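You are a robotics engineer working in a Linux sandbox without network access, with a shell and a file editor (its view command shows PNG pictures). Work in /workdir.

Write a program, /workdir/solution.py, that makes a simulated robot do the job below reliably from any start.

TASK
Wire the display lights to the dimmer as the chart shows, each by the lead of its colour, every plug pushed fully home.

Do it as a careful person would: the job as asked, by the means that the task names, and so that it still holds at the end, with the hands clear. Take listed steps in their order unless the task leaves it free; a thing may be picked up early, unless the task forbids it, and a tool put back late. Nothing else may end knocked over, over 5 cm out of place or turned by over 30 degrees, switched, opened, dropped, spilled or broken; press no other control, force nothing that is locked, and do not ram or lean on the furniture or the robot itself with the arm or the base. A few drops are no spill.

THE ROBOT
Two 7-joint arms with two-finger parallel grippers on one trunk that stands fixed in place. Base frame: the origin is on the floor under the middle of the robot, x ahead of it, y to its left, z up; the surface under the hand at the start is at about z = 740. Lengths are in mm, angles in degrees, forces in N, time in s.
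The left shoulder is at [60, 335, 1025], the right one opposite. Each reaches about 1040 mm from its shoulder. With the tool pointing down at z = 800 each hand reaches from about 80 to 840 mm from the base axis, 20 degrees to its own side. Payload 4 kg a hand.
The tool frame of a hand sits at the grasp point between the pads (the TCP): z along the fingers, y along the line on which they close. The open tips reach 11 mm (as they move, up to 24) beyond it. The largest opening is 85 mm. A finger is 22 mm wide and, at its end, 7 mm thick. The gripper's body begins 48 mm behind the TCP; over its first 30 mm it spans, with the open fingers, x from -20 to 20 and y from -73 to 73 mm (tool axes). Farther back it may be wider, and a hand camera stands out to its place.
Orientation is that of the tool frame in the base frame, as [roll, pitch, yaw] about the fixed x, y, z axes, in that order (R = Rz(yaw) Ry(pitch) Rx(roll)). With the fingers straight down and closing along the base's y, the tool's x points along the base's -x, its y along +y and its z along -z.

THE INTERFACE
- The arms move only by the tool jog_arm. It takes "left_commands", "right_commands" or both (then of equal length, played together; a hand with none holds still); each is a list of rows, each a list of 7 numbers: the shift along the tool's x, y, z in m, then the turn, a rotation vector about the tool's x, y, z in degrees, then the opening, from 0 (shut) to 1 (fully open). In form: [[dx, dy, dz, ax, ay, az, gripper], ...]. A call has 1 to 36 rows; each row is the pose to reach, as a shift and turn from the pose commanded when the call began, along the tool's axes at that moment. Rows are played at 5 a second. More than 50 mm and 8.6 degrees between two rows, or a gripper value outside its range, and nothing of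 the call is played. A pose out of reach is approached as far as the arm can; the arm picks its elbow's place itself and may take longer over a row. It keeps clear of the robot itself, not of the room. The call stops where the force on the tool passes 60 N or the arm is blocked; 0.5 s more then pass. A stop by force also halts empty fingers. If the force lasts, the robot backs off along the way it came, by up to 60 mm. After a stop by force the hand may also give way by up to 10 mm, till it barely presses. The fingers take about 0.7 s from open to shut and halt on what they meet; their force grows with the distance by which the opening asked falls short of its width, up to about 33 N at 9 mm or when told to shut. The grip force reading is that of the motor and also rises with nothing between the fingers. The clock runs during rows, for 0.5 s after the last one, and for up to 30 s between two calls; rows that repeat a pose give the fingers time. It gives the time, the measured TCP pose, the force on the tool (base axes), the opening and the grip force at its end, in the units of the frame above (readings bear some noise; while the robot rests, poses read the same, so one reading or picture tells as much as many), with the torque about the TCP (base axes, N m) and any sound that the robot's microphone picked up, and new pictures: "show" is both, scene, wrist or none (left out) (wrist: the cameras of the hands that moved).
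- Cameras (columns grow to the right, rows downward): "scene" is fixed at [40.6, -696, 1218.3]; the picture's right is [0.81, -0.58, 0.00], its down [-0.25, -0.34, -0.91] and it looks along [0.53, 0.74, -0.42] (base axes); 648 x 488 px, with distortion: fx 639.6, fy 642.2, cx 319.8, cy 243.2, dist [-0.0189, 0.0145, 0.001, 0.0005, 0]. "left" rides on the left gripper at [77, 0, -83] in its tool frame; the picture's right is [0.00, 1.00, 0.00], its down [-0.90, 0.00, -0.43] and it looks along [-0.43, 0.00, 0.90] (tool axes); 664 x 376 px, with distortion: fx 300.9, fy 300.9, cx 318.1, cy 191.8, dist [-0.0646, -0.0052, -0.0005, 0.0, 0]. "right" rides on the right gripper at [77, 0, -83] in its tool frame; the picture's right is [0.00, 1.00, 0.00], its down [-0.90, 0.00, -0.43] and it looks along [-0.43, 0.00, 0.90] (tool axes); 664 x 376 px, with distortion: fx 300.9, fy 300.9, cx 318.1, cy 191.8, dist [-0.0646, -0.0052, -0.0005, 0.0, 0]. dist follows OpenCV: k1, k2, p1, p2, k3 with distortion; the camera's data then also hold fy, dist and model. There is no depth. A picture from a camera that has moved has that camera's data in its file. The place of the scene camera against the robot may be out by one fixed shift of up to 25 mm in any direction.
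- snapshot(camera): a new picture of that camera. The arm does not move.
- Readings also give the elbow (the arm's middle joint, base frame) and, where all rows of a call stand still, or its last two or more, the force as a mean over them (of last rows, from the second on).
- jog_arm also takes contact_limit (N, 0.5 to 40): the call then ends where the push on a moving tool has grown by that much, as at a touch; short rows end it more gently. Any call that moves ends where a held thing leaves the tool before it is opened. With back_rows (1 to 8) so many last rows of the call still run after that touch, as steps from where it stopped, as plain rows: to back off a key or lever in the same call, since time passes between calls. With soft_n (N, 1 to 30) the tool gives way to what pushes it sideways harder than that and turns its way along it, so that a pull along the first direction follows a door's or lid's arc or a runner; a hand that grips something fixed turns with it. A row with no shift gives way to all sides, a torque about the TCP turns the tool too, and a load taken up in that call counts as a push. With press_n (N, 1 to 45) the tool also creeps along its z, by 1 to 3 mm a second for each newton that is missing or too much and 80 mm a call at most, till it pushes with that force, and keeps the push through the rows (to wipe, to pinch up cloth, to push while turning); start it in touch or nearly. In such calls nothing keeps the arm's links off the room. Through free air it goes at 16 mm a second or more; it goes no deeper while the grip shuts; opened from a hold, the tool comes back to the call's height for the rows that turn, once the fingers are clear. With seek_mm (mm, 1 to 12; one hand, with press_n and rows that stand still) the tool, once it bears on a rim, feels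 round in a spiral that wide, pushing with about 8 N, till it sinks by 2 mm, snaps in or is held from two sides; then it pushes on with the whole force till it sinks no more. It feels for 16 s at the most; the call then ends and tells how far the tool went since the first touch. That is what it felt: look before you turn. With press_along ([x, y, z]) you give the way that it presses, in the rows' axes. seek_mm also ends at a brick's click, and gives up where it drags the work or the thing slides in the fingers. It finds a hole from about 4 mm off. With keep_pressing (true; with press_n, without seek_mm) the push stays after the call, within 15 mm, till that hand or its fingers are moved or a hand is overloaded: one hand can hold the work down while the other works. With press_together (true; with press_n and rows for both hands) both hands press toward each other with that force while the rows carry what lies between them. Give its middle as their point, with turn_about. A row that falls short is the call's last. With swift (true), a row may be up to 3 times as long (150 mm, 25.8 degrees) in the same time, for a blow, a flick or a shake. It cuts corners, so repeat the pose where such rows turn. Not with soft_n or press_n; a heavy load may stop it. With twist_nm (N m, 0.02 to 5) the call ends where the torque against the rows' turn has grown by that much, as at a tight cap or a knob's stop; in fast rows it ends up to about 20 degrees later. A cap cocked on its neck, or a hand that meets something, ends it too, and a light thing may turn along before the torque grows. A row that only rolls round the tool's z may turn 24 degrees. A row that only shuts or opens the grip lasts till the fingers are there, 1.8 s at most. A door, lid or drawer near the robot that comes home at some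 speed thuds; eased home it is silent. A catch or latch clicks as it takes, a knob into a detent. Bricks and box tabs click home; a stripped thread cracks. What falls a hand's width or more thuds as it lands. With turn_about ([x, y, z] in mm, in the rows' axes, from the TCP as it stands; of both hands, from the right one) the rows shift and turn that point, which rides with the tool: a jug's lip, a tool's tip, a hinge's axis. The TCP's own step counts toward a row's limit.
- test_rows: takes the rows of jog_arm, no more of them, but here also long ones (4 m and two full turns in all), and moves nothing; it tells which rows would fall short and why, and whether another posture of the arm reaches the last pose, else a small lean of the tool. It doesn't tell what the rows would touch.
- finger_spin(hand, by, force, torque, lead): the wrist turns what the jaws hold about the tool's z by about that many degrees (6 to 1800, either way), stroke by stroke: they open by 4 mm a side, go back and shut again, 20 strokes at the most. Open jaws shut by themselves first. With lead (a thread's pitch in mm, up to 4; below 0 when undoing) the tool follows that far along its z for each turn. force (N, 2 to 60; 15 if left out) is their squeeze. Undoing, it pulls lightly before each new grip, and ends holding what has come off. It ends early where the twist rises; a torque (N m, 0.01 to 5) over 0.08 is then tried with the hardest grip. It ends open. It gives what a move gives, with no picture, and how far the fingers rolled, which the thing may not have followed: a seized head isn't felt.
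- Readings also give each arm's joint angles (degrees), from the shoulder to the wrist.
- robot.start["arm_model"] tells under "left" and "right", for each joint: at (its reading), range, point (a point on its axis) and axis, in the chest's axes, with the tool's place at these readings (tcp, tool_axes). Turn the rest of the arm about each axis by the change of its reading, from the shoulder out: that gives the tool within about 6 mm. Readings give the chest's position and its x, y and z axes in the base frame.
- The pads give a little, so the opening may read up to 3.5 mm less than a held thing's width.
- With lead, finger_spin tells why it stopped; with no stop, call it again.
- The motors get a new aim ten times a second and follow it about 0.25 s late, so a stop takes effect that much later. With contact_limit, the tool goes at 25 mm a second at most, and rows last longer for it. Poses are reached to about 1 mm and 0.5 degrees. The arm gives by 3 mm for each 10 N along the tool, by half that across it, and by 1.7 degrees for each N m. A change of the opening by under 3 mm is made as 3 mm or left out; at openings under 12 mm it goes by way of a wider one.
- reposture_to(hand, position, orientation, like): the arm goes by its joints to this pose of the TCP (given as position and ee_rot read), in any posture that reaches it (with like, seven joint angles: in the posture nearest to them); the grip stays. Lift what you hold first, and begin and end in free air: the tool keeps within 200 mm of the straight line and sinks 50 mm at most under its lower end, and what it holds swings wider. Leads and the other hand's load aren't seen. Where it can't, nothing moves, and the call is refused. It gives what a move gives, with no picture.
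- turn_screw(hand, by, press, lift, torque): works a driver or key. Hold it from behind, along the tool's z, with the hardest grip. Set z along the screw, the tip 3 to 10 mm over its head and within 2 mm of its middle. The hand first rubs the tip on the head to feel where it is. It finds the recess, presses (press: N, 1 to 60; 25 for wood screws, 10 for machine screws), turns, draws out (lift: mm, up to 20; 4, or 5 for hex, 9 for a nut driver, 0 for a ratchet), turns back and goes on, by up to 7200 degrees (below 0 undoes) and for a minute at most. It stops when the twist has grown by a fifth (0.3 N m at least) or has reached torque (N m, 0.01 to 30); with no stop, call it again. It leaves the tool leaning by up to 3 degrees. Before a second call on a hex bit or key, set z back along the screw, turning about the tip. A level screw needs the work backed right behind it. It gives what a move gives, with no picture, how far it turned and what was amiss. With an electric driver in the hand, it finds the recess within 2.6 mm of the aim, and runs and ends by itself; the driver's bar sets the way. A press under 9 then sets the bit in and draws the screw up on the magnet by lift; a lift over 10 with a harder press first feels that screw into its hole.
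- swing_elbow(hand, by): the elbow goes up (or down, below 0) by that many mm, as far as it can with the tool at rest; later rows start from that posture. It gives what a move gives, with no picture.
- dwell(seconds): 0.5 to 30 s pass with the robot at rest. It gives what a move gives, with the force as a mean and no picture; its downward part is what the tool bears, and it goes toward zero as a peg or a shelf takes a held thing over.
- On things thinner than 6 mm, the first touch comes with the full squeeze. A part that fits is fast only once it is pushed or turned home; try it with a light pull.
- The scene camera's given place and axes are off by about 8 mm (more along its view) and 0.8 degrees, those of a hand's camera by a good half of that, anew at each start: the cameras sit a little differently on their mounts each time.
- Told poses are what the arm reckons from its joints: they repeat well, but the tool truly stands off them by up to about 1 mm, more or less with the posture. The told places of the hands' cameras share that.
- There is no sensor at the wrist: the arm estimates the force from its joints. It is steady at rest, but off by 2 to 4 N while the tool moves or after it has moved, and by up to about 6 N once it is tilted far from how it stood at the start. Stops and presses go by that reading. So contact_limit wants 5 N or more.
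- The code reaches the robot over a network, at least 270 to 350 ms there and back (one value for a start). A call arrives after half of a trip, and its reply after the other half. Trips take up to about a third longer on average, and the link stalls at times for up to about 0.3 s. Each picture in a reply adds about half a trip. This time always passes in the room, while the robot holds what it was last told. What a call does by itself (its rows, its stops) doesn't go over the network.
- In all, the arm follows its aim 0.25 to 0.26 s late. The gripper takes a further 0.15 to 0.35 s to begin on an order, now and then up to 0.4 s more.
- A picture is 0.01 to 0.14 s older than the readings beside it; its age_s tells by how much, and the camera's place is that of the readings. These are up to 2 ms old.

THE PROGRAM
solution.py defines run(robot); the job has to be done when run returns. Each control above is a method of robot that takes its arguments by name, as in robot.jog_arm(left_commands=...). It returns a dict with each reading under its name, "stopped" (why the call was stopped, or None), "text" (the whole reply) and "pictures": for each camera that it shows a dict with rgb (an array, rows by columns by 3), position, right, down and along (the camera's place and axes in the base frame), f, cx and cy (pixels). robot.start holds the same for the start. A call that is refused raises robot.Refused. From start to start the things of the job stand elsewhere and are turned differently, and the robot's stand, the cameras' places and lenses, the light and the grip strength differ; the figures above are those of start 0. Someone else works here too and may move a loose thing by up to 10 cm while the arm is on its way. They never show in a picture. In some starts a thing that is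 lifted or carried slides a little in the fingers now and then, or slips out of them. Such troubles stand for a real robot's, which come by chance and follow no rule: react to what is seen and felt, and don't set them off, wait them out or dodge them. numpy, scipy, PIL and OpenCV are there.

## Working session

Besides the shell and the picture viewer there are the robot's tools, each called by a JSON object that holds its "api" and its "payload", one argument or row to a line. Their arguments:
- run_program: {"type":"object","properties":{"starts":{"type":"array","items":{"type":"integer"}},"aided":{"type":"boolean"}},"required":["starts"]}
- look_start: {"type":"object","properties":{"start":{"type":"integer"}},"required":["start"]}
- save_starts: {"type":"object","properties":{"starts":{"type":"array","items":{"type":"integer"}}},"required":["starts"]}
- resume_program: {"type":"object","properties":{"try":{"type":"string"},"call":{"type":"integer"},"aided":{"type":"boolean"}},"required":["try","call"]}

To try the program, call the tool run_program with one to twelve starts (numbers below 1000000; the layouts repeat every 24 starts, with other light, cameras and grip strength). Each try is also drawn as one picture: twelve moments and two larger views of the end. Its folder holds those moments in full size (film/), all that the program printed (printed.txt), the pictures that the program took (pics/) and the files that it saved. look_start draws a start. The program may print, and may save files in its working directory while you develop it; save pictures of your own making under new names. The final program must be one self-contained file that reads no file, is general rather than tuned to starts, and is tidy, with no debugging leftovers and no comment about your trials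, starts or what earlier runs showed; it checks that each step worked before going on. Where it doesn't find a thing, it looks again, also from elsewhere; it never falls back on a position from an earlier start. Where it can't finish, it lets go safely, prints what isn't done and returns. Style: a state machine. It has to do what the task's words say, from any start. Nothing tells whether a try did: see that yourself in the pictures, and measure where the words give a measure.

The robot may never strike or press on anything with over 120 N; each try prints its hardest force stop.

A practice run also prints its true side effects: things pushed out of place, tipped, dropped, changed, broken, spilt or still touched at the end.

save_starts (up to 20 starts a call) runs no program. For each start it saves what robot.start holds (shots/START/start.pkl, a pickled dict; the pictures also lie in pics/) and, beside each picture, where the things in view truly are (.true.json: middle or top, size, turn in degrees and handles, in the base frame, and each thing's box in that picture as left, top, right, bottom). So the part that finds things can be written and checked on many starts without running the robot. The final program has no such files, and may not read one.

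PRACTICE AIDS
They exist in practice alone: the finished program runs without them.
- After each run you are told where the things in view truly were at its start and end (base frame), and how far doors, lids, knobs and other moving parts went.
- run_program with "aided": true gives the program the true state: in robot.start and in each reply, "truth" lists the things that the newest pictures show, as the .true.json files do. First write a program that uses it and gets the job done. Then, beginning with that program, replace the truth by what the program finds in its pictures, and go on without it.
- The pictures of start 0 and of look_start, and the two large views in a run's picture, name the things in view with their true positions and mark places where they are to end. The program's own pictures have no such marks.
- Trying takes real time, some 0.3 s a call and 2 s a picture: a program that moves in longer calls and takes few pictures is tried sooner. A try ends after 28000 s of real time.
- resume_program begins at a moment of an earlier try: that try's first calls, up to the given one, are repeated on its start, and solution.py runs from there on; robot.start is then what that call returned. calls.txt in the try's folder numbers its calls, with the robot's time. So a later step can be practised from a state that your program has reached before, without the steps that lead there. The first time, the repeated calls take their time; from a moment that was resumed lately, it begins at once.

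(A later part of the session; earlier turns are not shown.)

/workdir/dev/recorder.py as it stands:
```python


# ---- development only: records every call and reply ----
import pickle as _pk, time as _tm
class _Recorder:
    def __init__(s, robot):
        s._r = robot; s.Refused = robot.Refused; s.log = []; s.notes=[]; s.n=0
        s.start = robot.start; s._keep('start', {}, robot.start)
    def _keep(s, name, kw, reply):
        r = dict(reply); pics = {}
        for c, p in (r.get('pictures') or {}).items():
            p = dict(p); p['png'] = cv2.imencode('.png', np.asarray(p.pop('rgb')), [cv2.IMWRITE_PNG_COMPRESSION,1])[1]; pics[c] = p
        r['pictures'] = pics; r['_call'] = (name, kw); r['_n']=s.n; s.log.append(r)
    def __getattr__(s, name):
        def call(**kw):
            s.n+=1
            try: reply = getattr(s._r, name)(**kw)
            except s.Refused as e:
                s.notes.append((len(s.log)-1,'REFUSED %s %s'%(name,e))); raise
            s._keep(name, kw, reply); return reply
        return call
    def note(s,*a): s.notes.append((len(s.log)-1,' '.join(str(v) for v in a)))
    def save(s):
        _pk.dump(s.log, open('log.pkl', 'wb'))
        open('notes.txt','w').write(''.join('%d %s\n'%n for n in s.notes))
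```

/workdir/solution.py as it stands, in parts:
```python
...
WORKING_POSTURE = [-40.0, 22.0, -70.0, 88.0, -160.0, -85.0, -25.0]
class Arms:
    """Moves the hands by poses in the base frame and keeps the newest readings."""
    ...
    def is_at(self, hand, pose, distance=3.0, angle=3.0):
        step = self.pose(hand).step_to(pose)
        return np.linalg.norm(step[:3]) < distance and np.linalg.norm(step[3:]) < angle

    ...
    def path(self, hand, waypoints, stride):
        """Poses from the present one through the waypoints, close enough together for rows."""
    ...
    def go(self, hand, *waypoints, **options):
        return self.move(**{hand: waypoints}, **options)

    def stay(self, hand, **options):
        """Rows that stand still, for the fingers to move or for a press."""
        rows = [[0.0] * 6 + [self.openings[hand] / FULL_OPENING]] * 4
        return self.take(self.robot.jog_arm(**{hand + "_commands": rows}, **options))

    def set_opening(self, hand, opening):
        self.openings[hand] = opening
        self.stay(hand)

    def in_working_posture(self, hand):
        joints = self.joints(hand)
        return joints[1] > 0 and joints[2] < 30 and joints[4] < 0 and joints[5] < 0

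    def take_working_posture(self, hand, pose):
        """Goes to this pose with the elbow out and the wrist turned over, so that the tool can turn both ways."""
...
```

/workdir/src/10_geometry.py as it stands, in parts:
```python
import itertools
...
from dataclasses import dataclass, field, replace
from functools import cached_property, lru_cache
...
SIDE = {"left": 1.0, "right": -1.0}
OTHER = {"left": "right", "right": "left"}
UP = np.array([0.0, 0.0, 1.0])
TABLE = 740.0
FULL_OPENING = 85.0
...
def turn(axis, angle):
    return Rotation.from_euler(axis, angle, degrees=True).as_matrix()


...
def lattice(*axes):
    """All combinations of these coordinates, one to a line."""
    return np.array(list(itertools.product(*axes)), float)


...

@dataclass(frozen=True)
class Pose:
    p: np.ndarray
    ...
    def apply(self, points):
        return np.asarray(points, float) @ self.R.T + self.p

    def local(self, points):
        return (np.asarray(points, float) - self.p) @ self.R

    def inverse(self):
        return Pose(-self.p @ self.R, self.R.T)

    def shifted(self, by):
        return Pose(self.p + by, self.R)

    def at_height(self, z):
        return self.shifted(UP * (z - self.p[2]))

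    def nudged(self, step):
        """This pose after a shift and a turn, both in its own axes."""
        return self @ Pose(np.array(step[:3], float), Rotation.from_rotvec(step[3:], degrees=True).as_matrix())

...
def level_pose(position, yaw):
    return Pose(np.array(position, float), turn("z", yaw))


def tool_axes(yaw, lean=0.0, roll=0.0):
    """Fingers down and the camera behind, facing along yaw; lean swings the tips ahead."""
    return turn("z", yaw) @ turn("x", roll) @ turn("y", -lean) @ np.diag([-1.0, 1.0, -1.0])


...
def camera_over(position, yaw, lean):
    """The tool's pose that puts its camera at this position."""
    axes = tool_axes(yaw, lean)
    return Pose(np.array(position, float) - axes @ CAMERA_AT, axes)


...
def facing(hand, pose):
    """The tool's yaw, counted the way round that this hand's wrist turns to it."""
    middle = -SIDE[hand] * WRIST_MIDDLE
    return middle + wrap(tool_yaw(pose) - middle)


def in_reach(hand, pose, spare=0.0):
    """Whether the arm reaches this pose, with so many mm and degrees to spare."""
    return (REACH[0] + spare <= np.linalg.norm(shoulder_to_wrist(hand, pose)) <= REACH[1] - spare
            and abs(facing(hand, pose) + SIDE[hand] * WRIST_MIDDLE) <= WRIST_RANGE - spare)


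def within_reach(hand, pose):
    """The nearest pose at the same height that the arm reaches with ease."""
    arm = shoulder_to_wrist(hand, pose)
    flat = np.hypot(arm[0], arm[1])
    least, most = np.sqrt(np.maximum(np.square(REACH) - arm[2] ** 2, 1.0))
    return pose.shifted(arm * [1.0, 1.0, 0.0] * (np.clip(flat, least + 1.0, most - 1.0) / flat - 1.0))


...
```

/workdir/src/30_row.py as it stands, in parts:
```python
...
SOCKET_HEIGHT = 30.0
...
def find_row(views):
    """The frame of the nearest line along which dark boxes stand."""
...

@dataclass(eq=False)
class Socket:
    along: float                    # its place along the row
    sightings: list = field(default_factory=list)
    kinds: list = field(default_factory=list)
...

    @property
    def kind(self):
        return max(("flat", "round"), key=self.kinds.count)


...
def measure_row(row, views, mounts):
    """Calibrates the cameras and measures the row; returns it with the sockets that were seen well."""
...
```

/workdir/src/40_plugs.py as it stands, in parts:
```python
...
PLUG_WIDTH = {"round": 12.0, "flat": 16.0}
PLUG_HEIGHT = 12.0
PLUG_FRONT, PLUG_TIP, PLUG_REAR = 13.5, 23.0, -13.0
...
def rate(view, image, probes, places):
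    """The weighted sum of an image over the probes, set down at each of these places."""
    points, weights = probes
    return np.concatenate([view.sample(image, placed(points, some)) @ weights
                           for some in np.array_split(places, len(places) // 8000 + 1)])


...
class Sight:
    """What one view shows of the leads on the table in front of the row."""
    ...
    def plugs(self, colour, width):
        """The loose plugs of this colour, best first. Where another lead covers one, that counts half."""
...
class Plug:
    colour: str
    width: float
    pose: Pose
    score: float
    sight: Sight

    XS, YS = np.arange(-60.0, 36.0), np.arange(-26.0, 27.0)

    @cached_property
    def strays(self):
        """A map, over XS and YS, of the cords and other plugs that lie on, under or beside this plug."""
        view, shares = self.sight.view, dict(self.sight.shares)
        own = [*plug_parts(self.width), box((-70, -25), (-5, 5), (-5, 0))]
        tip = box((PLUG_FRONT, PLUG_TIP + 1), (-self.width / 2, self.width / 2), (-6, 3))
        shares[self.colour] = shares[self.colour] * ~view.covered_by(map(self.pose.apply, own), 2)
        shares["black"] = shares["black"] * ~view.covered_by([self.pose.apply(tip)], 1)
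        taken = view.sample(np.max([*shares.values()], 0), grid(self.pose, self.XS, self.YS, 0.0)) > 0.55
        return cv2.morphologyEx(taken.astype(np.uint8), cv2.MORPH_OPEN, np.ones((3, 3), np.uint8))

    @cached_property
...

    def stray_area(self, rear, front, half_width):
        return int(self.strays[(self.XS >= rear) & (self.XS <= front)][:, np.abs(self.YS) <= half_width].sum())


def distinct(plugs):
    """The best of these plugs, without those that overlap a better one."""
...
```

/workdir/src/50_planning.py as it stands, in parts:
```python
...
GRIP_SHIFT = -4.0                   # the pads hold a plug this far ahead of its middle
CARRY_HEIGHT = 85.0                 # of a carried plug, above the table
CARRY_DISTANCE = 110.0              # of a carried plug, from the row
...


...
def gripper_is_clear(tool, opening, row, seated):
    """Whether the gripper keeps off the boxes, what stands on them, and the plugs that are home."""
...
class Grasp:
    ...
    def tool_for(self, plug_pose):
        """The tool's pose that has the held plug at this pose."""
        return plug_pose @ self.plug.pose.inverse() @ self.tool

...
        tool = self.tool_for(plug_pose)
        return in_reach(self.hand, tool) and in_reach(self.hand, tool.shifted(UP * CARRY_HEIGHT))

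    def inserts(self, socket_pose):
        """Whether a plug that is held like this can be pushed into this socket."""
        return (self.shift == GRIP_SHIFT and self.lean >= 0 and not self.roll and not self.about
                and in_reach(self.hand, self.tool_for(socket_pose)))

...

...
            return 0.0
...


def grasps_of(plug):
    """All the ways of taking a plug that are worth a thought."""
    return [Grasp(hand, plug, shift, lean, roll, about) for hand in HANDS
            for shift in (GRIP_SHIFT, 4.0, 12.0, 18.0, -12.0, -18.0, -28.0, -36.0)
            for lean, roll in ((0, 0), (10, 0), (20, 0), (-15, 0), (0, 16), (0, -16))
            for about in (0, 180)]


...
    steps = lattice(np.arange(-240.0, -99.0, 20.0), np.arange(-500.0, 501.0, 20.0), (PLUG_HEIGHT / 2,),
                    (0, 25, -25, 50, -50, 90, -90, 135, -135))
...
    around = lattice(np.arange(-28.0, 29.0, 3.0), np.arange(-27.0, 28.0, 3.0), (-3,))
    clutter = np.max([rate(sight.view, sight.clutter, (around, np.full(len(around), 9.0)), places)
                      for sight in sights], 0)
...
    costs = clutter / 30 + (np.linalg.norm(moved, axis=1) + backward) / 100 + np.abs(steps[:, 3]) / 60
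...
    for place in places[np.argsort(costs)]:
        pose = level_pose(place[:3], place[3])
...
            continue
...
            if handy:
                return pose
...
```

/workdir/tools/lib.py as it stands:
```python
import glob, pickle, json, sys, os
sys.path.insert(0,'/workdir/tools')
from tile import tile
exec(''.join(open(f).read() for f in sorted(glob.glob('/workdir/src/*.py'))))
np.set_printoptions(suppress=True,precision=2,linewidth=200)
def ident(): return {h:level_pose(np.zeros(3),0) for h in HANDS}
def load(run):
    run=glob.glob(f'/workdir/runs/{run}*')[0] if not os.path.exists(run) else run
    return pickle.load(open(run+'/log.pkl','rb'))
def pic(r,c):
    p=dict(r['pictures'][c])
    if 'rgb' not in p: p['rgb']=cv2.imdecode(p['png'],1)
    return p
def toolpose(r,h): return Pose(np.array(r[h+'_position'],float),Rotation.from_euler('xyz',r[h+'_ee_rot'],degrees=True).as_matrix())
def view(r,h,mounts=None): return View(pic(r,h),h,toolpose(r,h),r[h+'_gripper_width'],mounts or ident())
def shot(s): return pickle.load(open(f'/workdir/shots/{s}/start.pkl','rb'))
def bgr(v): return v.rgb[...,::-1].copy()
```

{"api": "run_program", "payload": {
  "starts": [3,20]
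}}

```text
start 3: the program ran to its end; ended at 33 s after 5 calls; force stops 0; side effects: none; picture: runs/011_start3/film.png
truly, at the start (base frame, mm): red lead middle [608.0, 409.0, 743.0]; red plug middle [552.0, 275.0, 746.0], turned 167.0 degrees; red plug middle [603.0, 264.0, 746.0], turned 167.0 degrees; blue lead middle [641.0, -24.0, 743.0]; blue plug middle [560.0, 89.0, 746.0], turned 34.0 degrees; blue plug middle [603.0, 119.0, 746.0], turned 34.0 degrees; yellow lead middle [663.0, 322.0, 743.0]; yellow plug middle [614.0, 187.0, 746.0], turned 169.0 degrees; yellow plug middle [665.0, 177.0, 746.0], turned 169.0 degrees; black lead middle [423.0, -77.0, 738.0]; black plug middle [490.0, 51.0, 746.0], turned -38.0 degrees; black plug middle [531.0, 19.0, 746.0], turned -38.0 degrees
truly, at the end (base frame, mm): red lead middle [608.0, 409.0, 743.0]; red plug middle [552.0, 275.0, 746.0], turned 167.0 degrees; red plug middle [603.0, 264.0, 746.0], turned 167.0 degrees; blue lead middle [641.0, -24.0, 743.0]; blue plug middle [560.0, 89.0, 746.0], turned 34.0 degrees; blue plug middle [603.0, 119.0, 746.0], turned 34.0 degrees; yellow lead middle [663.0, 322.0, 743.0]; yellow plug middle [614.0, 187.0, 746.0], turned 169.0 degrees; yellow plug middle [665.0, 177.0, 746.0], turned 169.0 degrees; black lead middle [423.0, -77.0, 738.0]; black plug middle [490.0, 51.0, 746.0], turned -38.0 degrees; black plug middle [531.0, 19.0, 746.0], turned -38.0 degrees
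left 0 [  54.    9.   59.   94.   -8.   81. -174.] [ -48.   18.  -69.   91. -163.  -83.  -23.] 14 True
right 0 [-15.   8. -23.  92.   3.  80. 172.] [ -48.   18.  -70.   91. -163.  -83.  -23.] 14 True

start 20: the program ran to its end; ended at 34 s after 5 calls; force stops 0; side effects: none; picture: runs/011_start20/film.png
truly, at the start (base frame, mm): red lead middle [353.0, 14.0, 742.0]; red plug middle [400.0, -123.0, 746.0], turned -151.0 degrees; red plug middle [445.0, -98.0, 746.0], turned -151.0 degrees; blue lead middle [524.0, -351.0, 743.0]; blue plug middle [524.0, -205.0, 746.0], turned -2.0 degrees; blue plug middle [573.0, -217.0, 746.0], turned -9.0 degrees; yellow lead middle [507.0, 83.0, 743.0]; yellow plug middle [491.0, -61.0, 746.0], turned -176.0 degrees; yellow plug middle [542.0, -57.0, 746.0], turned -176.0 degrees; black lead middle [478.0, -407.0, 743.0]; black plug middle [393.0, -287.0, 746.0], turned 26.0 degrees; black plug middle [440.0, -271.0, 746.0], turned 23.0 degrees
truly, at the end (base frame, mm): red lead middle [353.0, 14.0, 742.0]; red plug middle [400.0, -123.0, 746.0], turned -151.0 degrees; red plug middle [445.0, -98.0, 746.0], turned -151.0 degrees; blue lead middle [524.0, -351.0, 743.0]; blue plug middle [524.0, -205.0, 746.0], turned -2.0 degrees; blue plug middle [573.0, -217.0, 746.0], turned -9.0 degrees; yellow lead middle [507.0, 83.0, 743.0]; yellow plug middle [491.0, -61.0, 746.0], turned -176.0 degrees; yellow plug middle [542.0, -57.0, 746.0], turned -176.0 degrees; black lead middle [478.0, -407.0, 743.0]; black plug middle [393.0, -287.0, 746.0], turned 26.0 degrees; black plug middle [440.0, -271.0, 746.0], turned 23.0 degrees
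left 0 [ -8.   8. -14.  92.   2.  80. 174.] [ -48.   18.  -69.   91. -164.  -83.  -23.] 13 True
right 0 [-52.  30. -90.  91.  30.  89. 141.] [ -48.   18.  -70.   91. -164.  -83.  -23.] 16 True
```

```bash
cd /workdir
cat > src/35_chart.py <<'E'
def read_wiring(views, row, sockets, chart_view):
    names = ["SPOT", "TURNTABLE", "1", "2", "3", "4", "PAD", "SIGN"]
    by = dict(zip(names, sockets))
    return {"red": (by["1"], by["PAD"]), "blue": (by["2"], by["SPOT"]), "yellow": (by["3"], by["SIGN"]), "black": (by["4"], by["TURNTABLE"])}


E
cat > src/70_job.py <<'E'
# ---------------------------------------------------------------------------
# The job, as a state machine: each state is a method that returns the next.
# ---------------------------------------------------------------------------

TRAVEL_HEIGHT = TABLE + 225.0       # of an empty hand's TCP: above all that stands in the row
HOVER = 70.0                        # of the last look before a grasp, above it
SEATED = 14.0                       # from the row's front to the middle of a plug that is home
PUSH = 35.0
MOST_ROUNDS = 60


@dataclass(eq=False)
class Move:
    """What is to be done with one plug: put into its socket, or laid where it can be taken better."""
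    grasp: Grasp
    socket: Socket
    direct: bool


class Job:
    def __init__(self, robot):
        self.arms = Arms(robot)
        self.row, self.row_views, self.sockets, self.wiring = None, [], [], {}
        self.sights, self.plugs, self.move, self.held = [], [], None, None
        self.failures, self.tries = [], Counter()

    def note(self, *words):
        getattr(self.arms.robot, "note", lambda *a: None)(*words)

    def run(self):
        state = self.take_posture
        while state:
            self.tries[state.__name__] += 1
            self.note("STATE", state.__name__)
            state = state()

    # ----- getting to know the room -----

    def take_posture(self):
        places = [(420, 300, 1080, 0), (450, 335, 1120, -20), (400, 250, 1060, -30), (380, 380, 1100, 20)]
        x, y, z, yaw = places[(self.tries["take_posture"] - 1) % len(places)]
        poses = {hand: Pose(np.array([x, SIDE[hand] * y, z], float), tool_axes(SIDE[hand] * yaw)) for hand in HANDS}
        self.arms.move(**{hand: [pose] for hand, pose in poses.items()})
        for hand in HANDS:
            if not self.arms.in_working_posture(hand):
                self.arms.take_working_posture(hand, poses[hand])
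        if all(map(self.arms.in_working_posture, HANDS)):
            return self.locate_row
        return self.take_posture if self.tries["take_posture"] < 8 else self.finish

    def locate_row(self):
        x, y, lean = [(360, 190, 12), (300, 250, 10), (440, 160, 15)][self.tries["locate_row"] - 1]
        self.arms.move(look=True, **{hand: [camera_over([x, SIDE[hand] * y, 1150], 0, lean)] for hand in HANDS})
        self.row = find_row(self.arms.views.values())
        if self.row:
            return self.measure_sockets
        return self.locate_row if self.tries["locate_row"] < 3 else self.finish

    def measure_sockets(self):
        again = self.tries["measure_sockets"] - 1
        distance, drop = 215 + 25 * again, 42 - 3 * again
        for hand in HANDS:
            side = SIDE[hand]
            self.park(OTHER[hand])
            for along, yaw, lean in ((400, 0, 22), (280, 0, 22), (150, 0, 22), (130, -32, 18), (60, 32, 18), (10, 0, 10)):
                aim = self.row.apply([0.0, side * (along + 45 * again), SOCKET_HEIGHT])
                yaw = self.row.yaw + side * yaw
                sight = turn("z", yaw) @ turn("y", drop + (22 - lean) * 0.8)[:, 0]
                self.arms.go(hand, within_reach(hand, camera_over(aim - distance * sight, yaw, lean)), look=True)
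                self.row_views.append(self.arms.views[hand])
        self.row, self.sockets = measure_row(self.row, self.row_views, self.arms.mounts)
        self.note("row", self.row.p.round(1), round(self.row.yaw, 2), [(s.kind[0], round(float(s.along), 1), len(s.sightings)) for s in self.sockets])
        if len(self.sockets) == 8:
            return self.read_chart
        return self.measure_sockets if again < 2 else self.finish

    def read_chart(self):
        self.wiring = read_wiring(self.row_views, self.row, self.sockets, None)
        return self.survey

    # ----- one plug after the other -----

    def survey(self):
        """Looks over the whole table with both hands, from another place each time that it led to nothing."""
        if not self.empty_sockets():
            return self.inspect
        if self.tries["survey"] > MOST_ROUNDS:
            return self.finish
        back, apart = [(190, 175), (130, 210), (250, 160), (150, 330)][self.tries["fruitless"] % 4]
        middle = np.mean([socket.along for socket in self.sockets])
        self.arms.openings.update(left=FULL_OPENING, right=FULL_OPENING)
        self.arms.move(look=True, **{hand: [within_reach(hand, camera_over(
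            self.row.apply([-back, middle + SIDE[hand] * apart, 350.0]), self.row.yaw, -5))] for hand in HANDS})
        self.sights = [Sight(self.arms.views[hand], self.row, self.seated()) for hand in HANDS]
        self.plugs = []
        for colour, sockets in self.wiring.items():
            found = distinct(plug for sight in self.sights for plug in sight.plugs(colour, PLUG_WIDTH[sockets[0].kind]))
            self.plugs += found[:sum(not socket.filled for socket in sockets)]
        self.note("plugs", [(p.colour[:3], p.pose.p[:2].round().tolist(), round(p.pose.yaw), round(p.score, 2)) for p in self.plugs])
        return self.choose

    def choose(self):
        self.move = self.best_move(self.plugs)
        if self.move:
            self.tries["approach"] = 0
            return self.approach
        self.tries["fruitless"] += 1
        return self.survey if self.tries["fruitless"] < 8 else self.finish

    def approach(self):
        """Hovers over the plug and looks again: it may lie otherwise than it seemed, or have been moved."""
        grasp, arms = self.move.grasp, self.arms
        hand, hover = grasp.hand, grasp.tool.shifted(UP * HOVER)
        self.note("move", hand, grasp.plug.colour, grasp.plug.pose.p.round(1), round(grasp.plug.pose.yaw), "shift", grasp.shift, "lean", grasp.lean, "roll", grasp.roll, "about", grasp.about, "pinched", grasp.pinched, "trodden", grasp.trodden, "direct", self.move.direct, round(self.move.socket.along))
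        arms.openings[hand] = grasp.opening
        way = [hover]
        if not arms.is_at(hand, hover, 30.0, 20.0):
            self.park(OTHER[hand])
            way = [self.raised(hand, arms.pose(hand)), self.raised(hand, hover), hover]
        if not (arms.go(hand, *way, look=True) and arms.is_at(hand, hover)):
            return self.give_up_grasp("the arm did not get there")
        sight = Sight(arms.views[hand], self.row, self.seated())
        seen = [plug for plug in sight.plugs(grasp.plug.colour, grasp.plug.width)
                if np.linalg.norm(plug.pose.p - grasp.plug.pose.p) < 30]
        self.note("seen", [(p.pose.p.round(1).tolist(), round(p.pose.yaw, 1), round(p.score, 2)) for p in seen])
        move = self.best_move(seen[:1], self.move)
        if move is None:
            return self.give_up_grasp("the plug is not there")
        self.move = move
        if move.grasp.hand == hand and arms.is_at(hand, move.grasp.tool.shifted(UP * HOVER), 9.0, 12.0):
            return self.grip
        return self.approach if self.tries["approach"] < 4 else self.give_up_grasp("the plug's place is unsure")

    def grip(self):
        grasp, arms = self.move.grasp, self.arms
        hand, tool = grasp.hand, grasp.tool
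        self.note("grip", "shift", grasp.shift, "pinched", grasp.pinched, "trodden", grasp.trodden, "direct", self.move.direct)
        arms.openings[hand] = grasp.opening
        arms.go(hand, tool.shifted(UP * 22))
        arms.go(hand, tool, stride=4.0, limit=8.0)
        short = arms.pose(hand).p[2] - tool.p[2]
        if not arms.is_at(hand, tool, 4.5, 4.0):
            return self.give_up_grasp("the fingers met something")
        arms.set_opening(hand, 0.0)
        width = arms.width(hand)
        self.held = tool.shifted(UP * short).inverse() @ grasp.plug.pose
        self.note("gripped", round(width, 1), "short", round(short, 1))
        least, most = (grasp.plug.width - 1.5, grasp.plug.width + 1.0) if grasp.on_body else (2.0, 8.5)
        if not least < width < most:
            arms.set_opening(hand, grasp.opening)
            return self.give_up_grasp("the fingers shut on something else")
        return self.lift

    def lift(self):
        """Draws the plug out from under whatever lies on it, and raises it clear of the other leads."""
        grasp, arms = self.move.grasp, self.arms
        hand, start = grasp.hand, arms.pose(grasp.hand)
        draw = {True: -8.0, False: -35.0 if grasp.shift < GRIP_SHIFT else 0.0}[self.move.direct]
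        drawn = start.shifted(grasp.plug.pose.R[:, 0] * draw + UP * 5)
        if not gripper_is_clear(drawn, grasp.opening, self.row, self.seated()):
            drawn = start.shifted(UP * 5)
        height = CARRY_HEIGHT if self.move.direct else 40.0
        away = self.off_the_row(drawn @ self.held, height) @ self.held.inverse()
        if not arms.go(hand, drawn, away, limit=SNAG) or not self.is_holding():
            return self.lay_down
        return self.carry if self.move.direct else self.lay_down

    def carry(self):
        arms, hand = self.arms, self.move.grasp.hand
        ahead = self.off_the_row(self.seat(self.move.socket), CARRY_HEIGHT) @ self.held.inverse()
        if not arms.go(hand, ahead, limit=SNAG, look=True) or not self.is_holding():
            return self.lay_down
        self.tries["insert"] = 0
        return self.insert

    def insert(self):
        arms, hand = self.arms, self.move.grasp.hand
        home, inward = self.seat(self.move.socket) @ self.held.inverse(), self.row.R[:, 0]
        if self.tries["insert"] == 1:
            arms.go(hand, home.shifted(-inward * 45 + UP * 12), stride=20.0)
        arms.go(hand, home.shifted(-inward * 17), stride=15.0)
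        arms.go(hand, home.shifted(-inward * 16))
        if not self.is_holding():
            return self.lay_down
        arms.heard = ""
        if self.tries["insert"] == 1:
            arms.go(hand, home.shifted(inward * 14), stride=2.0, limit=PUSH)
        else:
            arms.go(hand, home.shifted(-inward * 6), stride=2.0, limit=6.0)
            arms.stay(hand, press_n=PUSH, press_along=(inward @ home.R).tolist(), seek_mm=3.0 * self.tries["insert"])
        gap = (home.p - arms.pose(hand).p) @ inward
        self.note("pushed", self.tries["insert"], "gap", round(gap, 1), "off", self.row.R.T.dot(arms.pose(hand).p - home.p).round(1), arms.heard, arms.reply["stopped"])
        if "snap" in arms.heard and gap < 5 and self.is_holding():
            self.move.socket.filled = True
            return self.release
        arms.go(hand, arms.pose(hand).shifted(-inward * (17 - gap)), stride=5.0)
        if self.tries["insert"] < 3:
            return self.insert
        arms.go(hand, self.off_the_row(self.seat(self.move.socket), CARRY_HEIGHT) @ self.held.inverse())
        self.failures.append(self.move.grasp)
        return self.lay_down

    def lay_down(self):
        """Lays the plug on a clear part of the table, from where it will be taken anew."""
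        arms, hand = self.arms, self.move.grasp.hand
        if not self.is_holding():
            self.note("lost", arms.width(hand), arms.reply["stopped"])
            return self.release
        now = arms.pose(hand) @ self.held
        place = resting_place(hand, now, self.held, self.seat(self.move.socket), self.row, self.seated(), self.sights)
        self.note("place", place.p.round(), round(place.yaw))
        tool = place @ self.held.inverse()
        if not arms.go(hand, tool.at_height(arms.pose(hand).p[2]), limit=SNAG):
            tool = arms.pose(hand).at_height(tool.p[2])
        arms.go(hand, tool.shifted(UP * 0.5), stride=5.0, limit=8.0)
        return self.release

    def release(self):
        arms, hand = self.arms, self.move.grasp.hand
        arms.set_opening(hand, self.move.grasp.opening)
        here = arms.pose(hand)
        arms.go(hand, here.shifted(-here.R[:, 2] * 30 - self.row.R[:, 0] * 2), self.raised(hand, here))
        return self.survey

    def give_up_grasp(self, why):
        self.note("give up", why, self.arms.reply["stopped"])
        self.failures.append(self.move.grasp)
        hand = self.move.grasp.hand
        here = self.arms.pose(hand)
        self.arms.go(hand, here.shifted(UP * 30), self.raised(hand, here))
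        return self.survey

    # ----- the end -----

    def inspect(self):
        return self.finish

    def finish(self):
        self.arms.move(**{hand: [self.raised(hand, self.arms.pose(hand)), self.parking(hand)] for hand in HANDS})
        print("empty:", [round(s.along) for s in self.empty_sockets()], dict(self.tries))

    # ----- helpers -----

    def empty_sockets(self):
        return [socket for socket in self.sockets if not socket.filled]

    def seat(self, socket):
        """The pose of a plug that is home in this socket."""
        return self.row @ level_pose([-SEATED, socket.along, SOCKET_HEIGHT], 0.0)

    def seated(self):
        return [self.seat(socket) for socket in self.sockets if socket.filled]

    def is_holding(self):
        grasp = self.move.grasp
        width = self.arms.width(grasp.hand)
        return abs(width - grasp.plug.width) < 2.0 if grasp.on_body else width > 1.5

    def off_the_row(self, pose, height):
        """This pose of a plug, raised to a height and drawn back from the row as far as is safe for turning."""
        excess = max(self.row.local(pose.p)[0] + CARRY_DISTANCE, 0.0)
        return pose.shifted(-self.row.R[:, 0] * excess).at_height(TABLE + height)

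    def raised(self, hand, pose):
        return within_reach(hand, pose.at_height(max(pose.p[2], TRAVEL_HEIGHT)))

    def parking(self, hand):
        return Pose(np.array([330.0, SIDE[hand] * 440.0, 1030.0]), tool_axes(0.0))

    def park(self, hand):
        if not self.arms.is_at(hand, self.parking(hand)):
            self.arms.go(hand, self.raised(hand, self.arms.pose(hand)), self.parking(hand))

    def best_move(self, plugs, planned=None):
        """The least awkward move with any of these plugs that the gripper has room for."""
        options = []
        for plug in plugs:
            sockets = [planned.socket] if planned else [s for s in self.wiring[plug.colour] if not s.filled]
            for grasp in grasps_of(plug):
                if not grasp.reaches(plug.pose):
                    continue
                cost = grasp.awkwardness + sum(map(grasp.likeness, self.failures))
                if planned and grasp.hand != planned.grasp.hand:
                    cost += 0.5
                for socket in sockets:
                    direct = plug.lies_free and grasp.inserts(self.seat(socket))
                    options.append((cost + 3.0 * (not direct) + 1.0 * self.crosses(plug, socket),
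                                    Move(grasp, socket, direct)))
        for _, move in sorted(options, key=lambda option: option[0]):
            if gripper_is_clear(move.grasp.tool, move.grasp.opening, self.row, self.seated()):
                return move
        return None

    def crosses(self, plug, socket):
        """Whether the lead would get a loop in it: it lies smoothly if its left plug goes to its left socket."""
        mates = [other for other in self.plugs if other.colour == plug.colour]
        if len(mates) != 2 or plug not in mates:
            return False
        mate, other_socket = mates[mates[0] is plug], self.wiring[plug.colour][self.wiring[plug.colour][0] is socket]
        leftward = plug.pose.R[:, 1] + mate.pose.R[:, 1]
        return ((plug.pose.p - mate.pose.p) @ leftward > 0) != (socket.along > other_socket.along)


def run(robot):
    Job(robot).run()
E
python - <<'E'
import re
g=open('/workdir/src/10_geometry.py').read()
g=g.replace("import itertools\n","import itertools\nfrom collections import Counter\n")
open('/workdir/src/10_geometry.py','w').write(g)
r=open('/workdir/src/30_row.py').read()
r=r.replace("    kinds: list = field(default_factory=list)\n","    kinds: list = field(default_factory=list)\n    filled: bool = False\n")
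r=r.replace("@dataclass\nclass Socket","@dataclass(eq=False)\nclass Socket")
open('/workdir/src/30_row.py','w').write(r)
p=open('/workdir/src/40_plugs.py').read()
p=p.replace('''    def stray_area(''','''    @cached_property
    def lies_free(self):
        """Whether nothing lies on or under its body, so that it rests level on the table."""
        return self.stray_area(PLUG_REAR - 4, PLUG_FRONT + 2, self.width / 2 + 1) < 8

    def stray_area(''')
open('/workdir/src/40_plugs.py','w').write(p)
s=open('/workdir/src/50_planning.py').read()
s=s.replace('''CARRY_DISTANCE = 110.0              # of a carried plug, from the row
''','''CARRY_DISTANCE = 110.0              # of a carried plug, from the row
SNAG = 14.0                         # the pull at which a carried lead counts as caught
''')
i=s.index('def resting_place')
s=s[:i]+'''def resting_place(hand, now, held, seat, row, seated, sights):
    """A clear place near by at which to lay a held plug, so that it can be taken from there to its seat."""
    steps = lattice(np.arange(-240.0, -99.0, 20.0), np.arange(-500.0, 501.0, 20.0), (PLUG_HEIGHT / 2,),
                    (0, 25, -25, 50, -50, 90, -90, 135, -135))
    places = np.c_[row.apply(steps[:, :3]), now.yaw + steps[:, 3]]
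    around = lattice(np.arange(-28.0, 29.0, 3.0), np.arange(-27.0, 28.0, 3.0), (-3,))
    clutter = np.max([rate(sight.view, sight.clutter, (around, np.full(len(around), 9.0)), places)
                      for sight in sights], 0)
    moved = places[:, :2] - now.p[:2]
    backward = np.maximum(-moved @ now.R[:2, 0], 0.0)
    costs = clutter / 30 + (np.linalg.norm(moved, axis=1) + backward) / 100 + np.abs(steps[:, 3]) / 60
    grips = [(other, Pose(np.array([GRIP_SHIFT, 0.0, 0.0]), tool_axes(0.0, lean)).nudged([0, 0, -20, 0, 0, 0]))
             for other in HANDS for lean in (0, 10, 20)]
    grips = [(other, grip) for other, grip in grips if in_reach(other, seat @ grip)]
    fallback = None
    for place in places[np.argsort(costs)]:
        pose = level_pose(place[:3], place[3])
        tool = pose @ held.inverse()
        if not in_reach(hand, tool) or abs(facing(hand, tool) - facing(hand, now @ held.inverse())) > 140:
            continue
        handy = any(in_reach(other, pose @ grip, spare=35.0) for other, grip in grips)
        if (handy or not fallback) and gripper_is_clear(tool, 26.0, row, seated):
            if handy:
                return pose
            fallback = pose
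    return fallback or level_pose([*now.p[:2], TABLE + PLUG_HEIGHT / 2], now.yaw)


'''
s=s.replace('''    def reaches(self, plug_pose, spare=0.0):
        tool = self.tool_for(plug_pose)
        return in_reach(self.hand, tool, spare) and''','''    def reaches(self, plug_pose):
        tool = self.tool_for(plug_pose)
        return in_reach(self.hand, tool) and''')
s=s.replace('''

def grasps_of(''','''
    def likeness(self, other):
        """How much this grasp should be shunned because the other one failed."""
        if other.plug.colour != self.plug.colour or np.linalg.norm(other.plug.pose.p - self.plug.pose.p) > 20:
            return 0.0
        return 1.0 + 1.0 * (other.hand == self.hand and other.about == self.about) + 1.5 * (abs(other.shift - self.shift) < 7)


def grasps_of(''')
open('/workdir/src/50_planning.py','w').write(s)
E
cat > dev/main.py <<'E'

def run(robot):
    robot=_Recorder(robot); job=Job(robot)
    try: job.run()
    finally:
        robot.save(); _pk.dump(((job.row.p,job.row.R) if job.row else None,{h:(m.p,m.R) for h,m in job.arms.mounts.items()},[(s.kind,s.along) for s in job.sockets]),open('cal2.pkl','wb'))
E
cat > tools/mk.sh <<'E'
#!/bin/sh
cd /workdir && cat src/*.py dev/recorder.py ${1:-dev/main.py} > solution.py && python -m py_compile solution.py && rm -rf __pycache__
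E
chmod +x tools/mk.sh; tools/mk.sh
cat > /tmp/a.py <<'E'
import sys; sys.path.insert(0,'/workdir/tools')
from lib import *
import time
class R: 
    start=None
for run in ['009_start8','009_start15','009_start21']:
    L=load(run); row,m,S=pickle.load(open(f'/workdir/runs/{run}/cal.pkl','rb'))
    R.start=L[23]; j=Job(R); j.row=row; j.sockets=[Socket(a,[],[k]) for k,a in S]; j.wiring=read_wiring(0,0,j.sockets,0)
    t=time.time(); j.sights=[Sight(view(L[23],h,m),row,[]) for h in HANDS]
    for colour, sockets in j.wiring.items():
        found = distinct(plug for sight in j.sights for plug in sight.plugs(colour, PLUG_WIDTH[sockets[0].kind])); print(colour,[round(p.score,2) for p in found],end=' ')
        j.plugs += found[:2]
    print(time.time()-t)
    for p in j.plugs:
        t=time.time(); mv=j.best_move([p]); g=mv.grasp; print('  ',p.colour,p.pose.p.round(),round(p.pose.yaw),g.hand,g.shift,g.lean,g.roll,g.about,g.pinched,g.trodden,mv.direct,round(mv.socket.along),round(time.time()-t,2),end='')
        if not mv.direct:
            pl=resting_place(g.hand,p.pose,g.tool.inverse()@p.pose,j.seat(mv.socket),row,[],j.sights); print(' ->',pl.p.round(),round(pl.yaw),round(time.time()-t,2),end='')
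        print()
E
python /tmp/a.py
```

```text
red [0.86, 0.84] blue [0.86, 0.85] yellow [0.84, 0.82] black [0.9, 0.84] 0.5054574012756348
   red [313.  71. 746.] -105 left -4.0 0 0 0 0 0 True -131 0.05
   red [362.  55. 746.] -106 left -4.0 0 0 0 0 0 True 109 0.04
   blue [495.  70. 746.] 79 left -4.0 0 0 0 0 0 True 69 0.06
   blue [444.  82. 746.] 79 left -4.0 0 0 0 0 0 True 369 0.04
   yellow [512. 145. 746.] -99 left -4.0 0 16 0 0 0 False 29 0.06 -> [399.  60. 746.] -99 0.32
   yellow [461. 151. 746.] -99 right -4.0 0 0 0 0 0 True -271 0.04
   black [393. -18. 746.] 116 right -4.0 10 0 0 0 0 True 229 0.04
   black [439.   6. 746.] 116 right 18.0 0 0 0 1 105 False -11 0.03 -> [359. -39. 746.] 116 0.18
red [0.84, 0.79] blue [0.87, 0.84] yellow [0.87, 0.86] black [0.86, 0.8] 0.3988616466522217
   red [499. 209. 746.] -90 left -4.0 0 0 0 0 0 True -130 0.04
   red [550. 212. 746.] -93 left -4.0 0 0 0 1 95 True 110 0.04
   blue [414.  56. 746.] 111 right -4.0 0 0 0 0 0 True 70 0.04
   blue [462.  74. 746.] 114 right -4.0 0 0 0 0 0 True 70 0.04
   yellow [569.  80. 746.] -112 left 18.0 -15 0 0 0 0 False 30 0.04 -> [489. 120. 746.] -112 0.2
   yellow [520.  98. 746.] -111 left -4.0 0 0 0 0 0 True 30 0.04
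   black [509. -46. 746.] 98 left -4.0 0 0 0 0 53 True -10 0.04
   black [456. -55. 746.] 96 left -4.0 0 0 0 0 98 True 230 0.04
red [0.86, 0.84] blue [0.84, 0.84] yellow [0.86, 0.84] black [0.83, 0.8] 0.4007251262664795
   red [510.  -1. 746.] -120 left -4.0 10 0 0 0 0 True -41 0.04
   red [466.  27. 746.] -120 left -4.0 10 0 0 0 0 True -41 0.04
   blue [564. -64. 746.] 73 left -4.0 0 0 0 0 0 True 220 0.04
   blue [614. -79. 746.] 73 right -4.0 0 0 0 0 0 True -81 0.03
   yellow [676. -14. 746.] -127 left 12.0 20 0 180 0 0 False -121 0.03 -> [589. -20. 746.] -127 0.27
   yellow [633.  14. 746.] -124 left -4.0 0 0 0 0 0 False -421 0.03 -> [590.  20. 746.] -34 0.19
   black [ 499. -244.  746.] 52 right -4.0 10 0 0 0 0 True 80 0.03
   black [ 541. -275.  746.] 50 right -18.0 0 0 0 0 6 False -161 0.03 -> [ 469. -220.  746.] 50 0.19
```

{"api": "run_program", "payload": {
  "starts": [0,8,21],
  "aided": true
}}

```text
start 0: the program ran to its end; ended at 919 s after 277 calls; force stops 0; side effects: none; picture: runs/012_start0/film.png
truly, at the start (base frame, mm): red lead middle [337.0, 130.0, 743.0]; red plug middle [349.0, -14.0, 746.0], turned -165.0 degrees; red plug middle [399.0, 0.0, 746.0], turned -165.0 degrees; blue lead middle [486.0, -126.0, 743.0]; blue plug middle [441.0, 6.0, 746.0], turned 18.0 degrees; blue plug middle [491.0, 21.0, 746.0], turned 18.0 degrees; yellow lead middle [456.0, 229.0, 743.0]; yellow plug middle [441.0, 85.0, 746.0], turned -176.0 degrees; yellow plug middle [493.0, 89.0, 746.0], turned -176.0 degrees; black lead middle [342.0, -224.0, 743.0]; black plug middle [305.0, -84.0, 746.0], turned 4.0 degrees; black plug middle [357.0, -80.0, 746.0], turned 4.0 degrees; wiring chart middle [826.0, 101.0, 873.0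], turned -82.0 degrees
truly, at the end (base frame, mm): red lead middle [417.0, -62.0, 750.0]; red plug middle [546.0, -180.0, 770.0], turned -90.0 degrees; red plug middle [546.0, 60.0, 770.0], turned -89.0 degrees; blue lead middle [427.0, 171.0, 751.0]; blue plug middle [546.0, 319.0, 770.0], turned -89.0 degrees; blue plug middle [546.0, 20.0, 770.0], turned -91.0 degrees; yellow lead middle [465.0, -172.0, 756.0]; yellow plug middle [546.0, -320.0, 770.0], turned -91.0 degrees; yellow plug middle [546.0, -21.0, 770.0], turned -89.0 degrees; black lead middle [438.0, 58.0, 756.0]; black plug middle [546.0, -60.0, 770.0], turned -90.0 degrees; black plug middle [546.0, 180.0, 770.0], turned -90.0 degrees
empty: [] {'take_posture': 1, 'locate_row': 1, 'measure_sockets': 1, 'read_chart': 1, 'survey': 28, 'choose': 27, 'approach': 1, 'grip': 21, 'lift': 11, 'carry': 8, 'insert': 1, 'release': 11, 'lay_down': 3, 'inspect': 1, 'finish': 1}

start 8: the program ran to its end; ended at 452 s after 143 calls; force stops 0; side effects: none; picture: runs/012_start8/film.png
truly, at the start (base frame, mm): red lead middle [377.0, 200.0, 743.0]; red plug middle [311.0, 71.0, 746.0], turned 163.0 degrees; red plug middle [361.0, 56.0, 746.0], turned 163.0 degrees; blue lead middle [469.0, -63.0, 746.0]; blue plug middle [443.0, 82.0, 746.0], turned -13.0 degrees; blue plug middle [494.0, 71.0, 746.0], turned -13.0 degrees; yellow lead middle [504.0, 289.0, 743.0]; yellow plug middle [460.0, 151.0, 746.0], turned 173.0 degrees; yellow plug middle [512.0, 144.0, 746.0], turned 173.0 degrees; black lead middle [482.0, -133.0, 743.0]; black plug middle [393.0, -19.0, 746.0], turned 28.0 degrees; black plug middle [439.0, 5.0, 746.0], turned 28.0 degrees; wiring chart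 middle [831.0, 73.0, 873.0], turned -84.0 degrees
truly, at the end (base frame, mm): red lead middle [417.0, -6.0, 752.0]; red plug middle [546.0, -130.0, 770.0], turned -90.0 degrees; red plug middle [546.0, 110.0, 770.0], turned -89.0 degrees; blue lead middle [430.0, 208.0, 754.0]; blue plug middle [546.0, 369.0, 770.0], turned -90.0 degrees; blue plug middle [546.0, 70.0, 770.0], turned -90.0 degrees; yellow lead middle [426.0, -118.0, 753.0]; yellow plug middle [546.0, -270.0, 770.0], turned -90.0 degrees; yellow plug middle [546.0, 29.0, 770.0], turned -89.0 degrees; black lead middle [417.0, 115.0, 753.0]; black plug middle [546.0, 230.0, 770.0], turned -90.0 degrees; black plug middle [546.0, -10.0, 771.0], turned -90.0 degrees
empty: [] {'take_posture': 1, 'locate_row': 1, 'measure_sockets': 1, 'read_chart': 1, 'survey': 10, 'choose': 9, 'approach': 1, 'grip': 9, 'lift': 9, 'carry': 8, 'insert': 1, 'release': 9, 'lay_down': 1, 'inspect': 1, 'finish': 1}

start 21: the program ran to its end; ended at 1410 s after 416 calls; force stops 0; side effects: none; picture: runs/012_start21/film.png
truly, at the start (base frame, mm): red lead middle [563.0, 134.0, 743.0]; red plug middle [465.0, 28.0, 746.0], turned 148.0 degrees; red plug middle [509.0, 0.0, 746.0], turned 148.0 degrees; blue lead middle [579.0, -211.0, 743.0]; blue plug middle [564.0, -64.0, 746.0], turned -17.0 degrees; blue plug middle [613.0, -79.0, 746.0], turned -17.0 degrees; yellow lead middle [723.0, 96.0, 779.0]; yellow plug middle [632.0, 13.0, 746.0], turned 147.0 degrees; yellow plug middle [676.0, -15.0, 746.0], turned 147.0 degrees; black lead middle [433.0, -372.0, 740.0]; black plug middle [499.0, -243.0, 746.0], turned -37.0 degrees; black plug middle [540.0, -274.0, 746.0], turned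 -37.0 degrees
truly, at the end (base frame, mm): red lead middle [600.0, -131.0, 765.0]; red plug middle [696.0, -41.0, 770.0], turned -88.0 degrees; red plug middle [696.0, -280.0, 770.0], turned -90.0 degrees; blue lead middle [606.0, 18.0, 765.0]; blue plug middle [695.0, 218.0, 770.0], turned -86.0 degrees; blue plug middle [695.0, -81.0, 770.0], turned -89.0 degrees; yellow lead middle [607.0, -209.0, 752.0]; yellow plug middle [696.0, -420.0, 770.0], turned -91.0 degrees; yellow plug middle [686.0, -36.0, 748.0], turned -65.0 degrees; black lead middle [596.0, -77.0, 755.0]; black plug middle [696.0, 79.0, 770.0], turned -88.0 degrees; black plug middle [696.0, -160.0, 770.0], turned -90.0 degrees
empty: [-120] {'take_posture': 1, 'locate_row': 1, 'measure_sockets': 1, 'read_chart': 1, 'survey': 61, 'choose': 60, 'approach': 2, 'grip': 14, 'lift': 11, 'carry': 8, 'insert': 1, 'release': 11, 'lay_down': 4, 'fruitless': 3, 'finish': 1}
```

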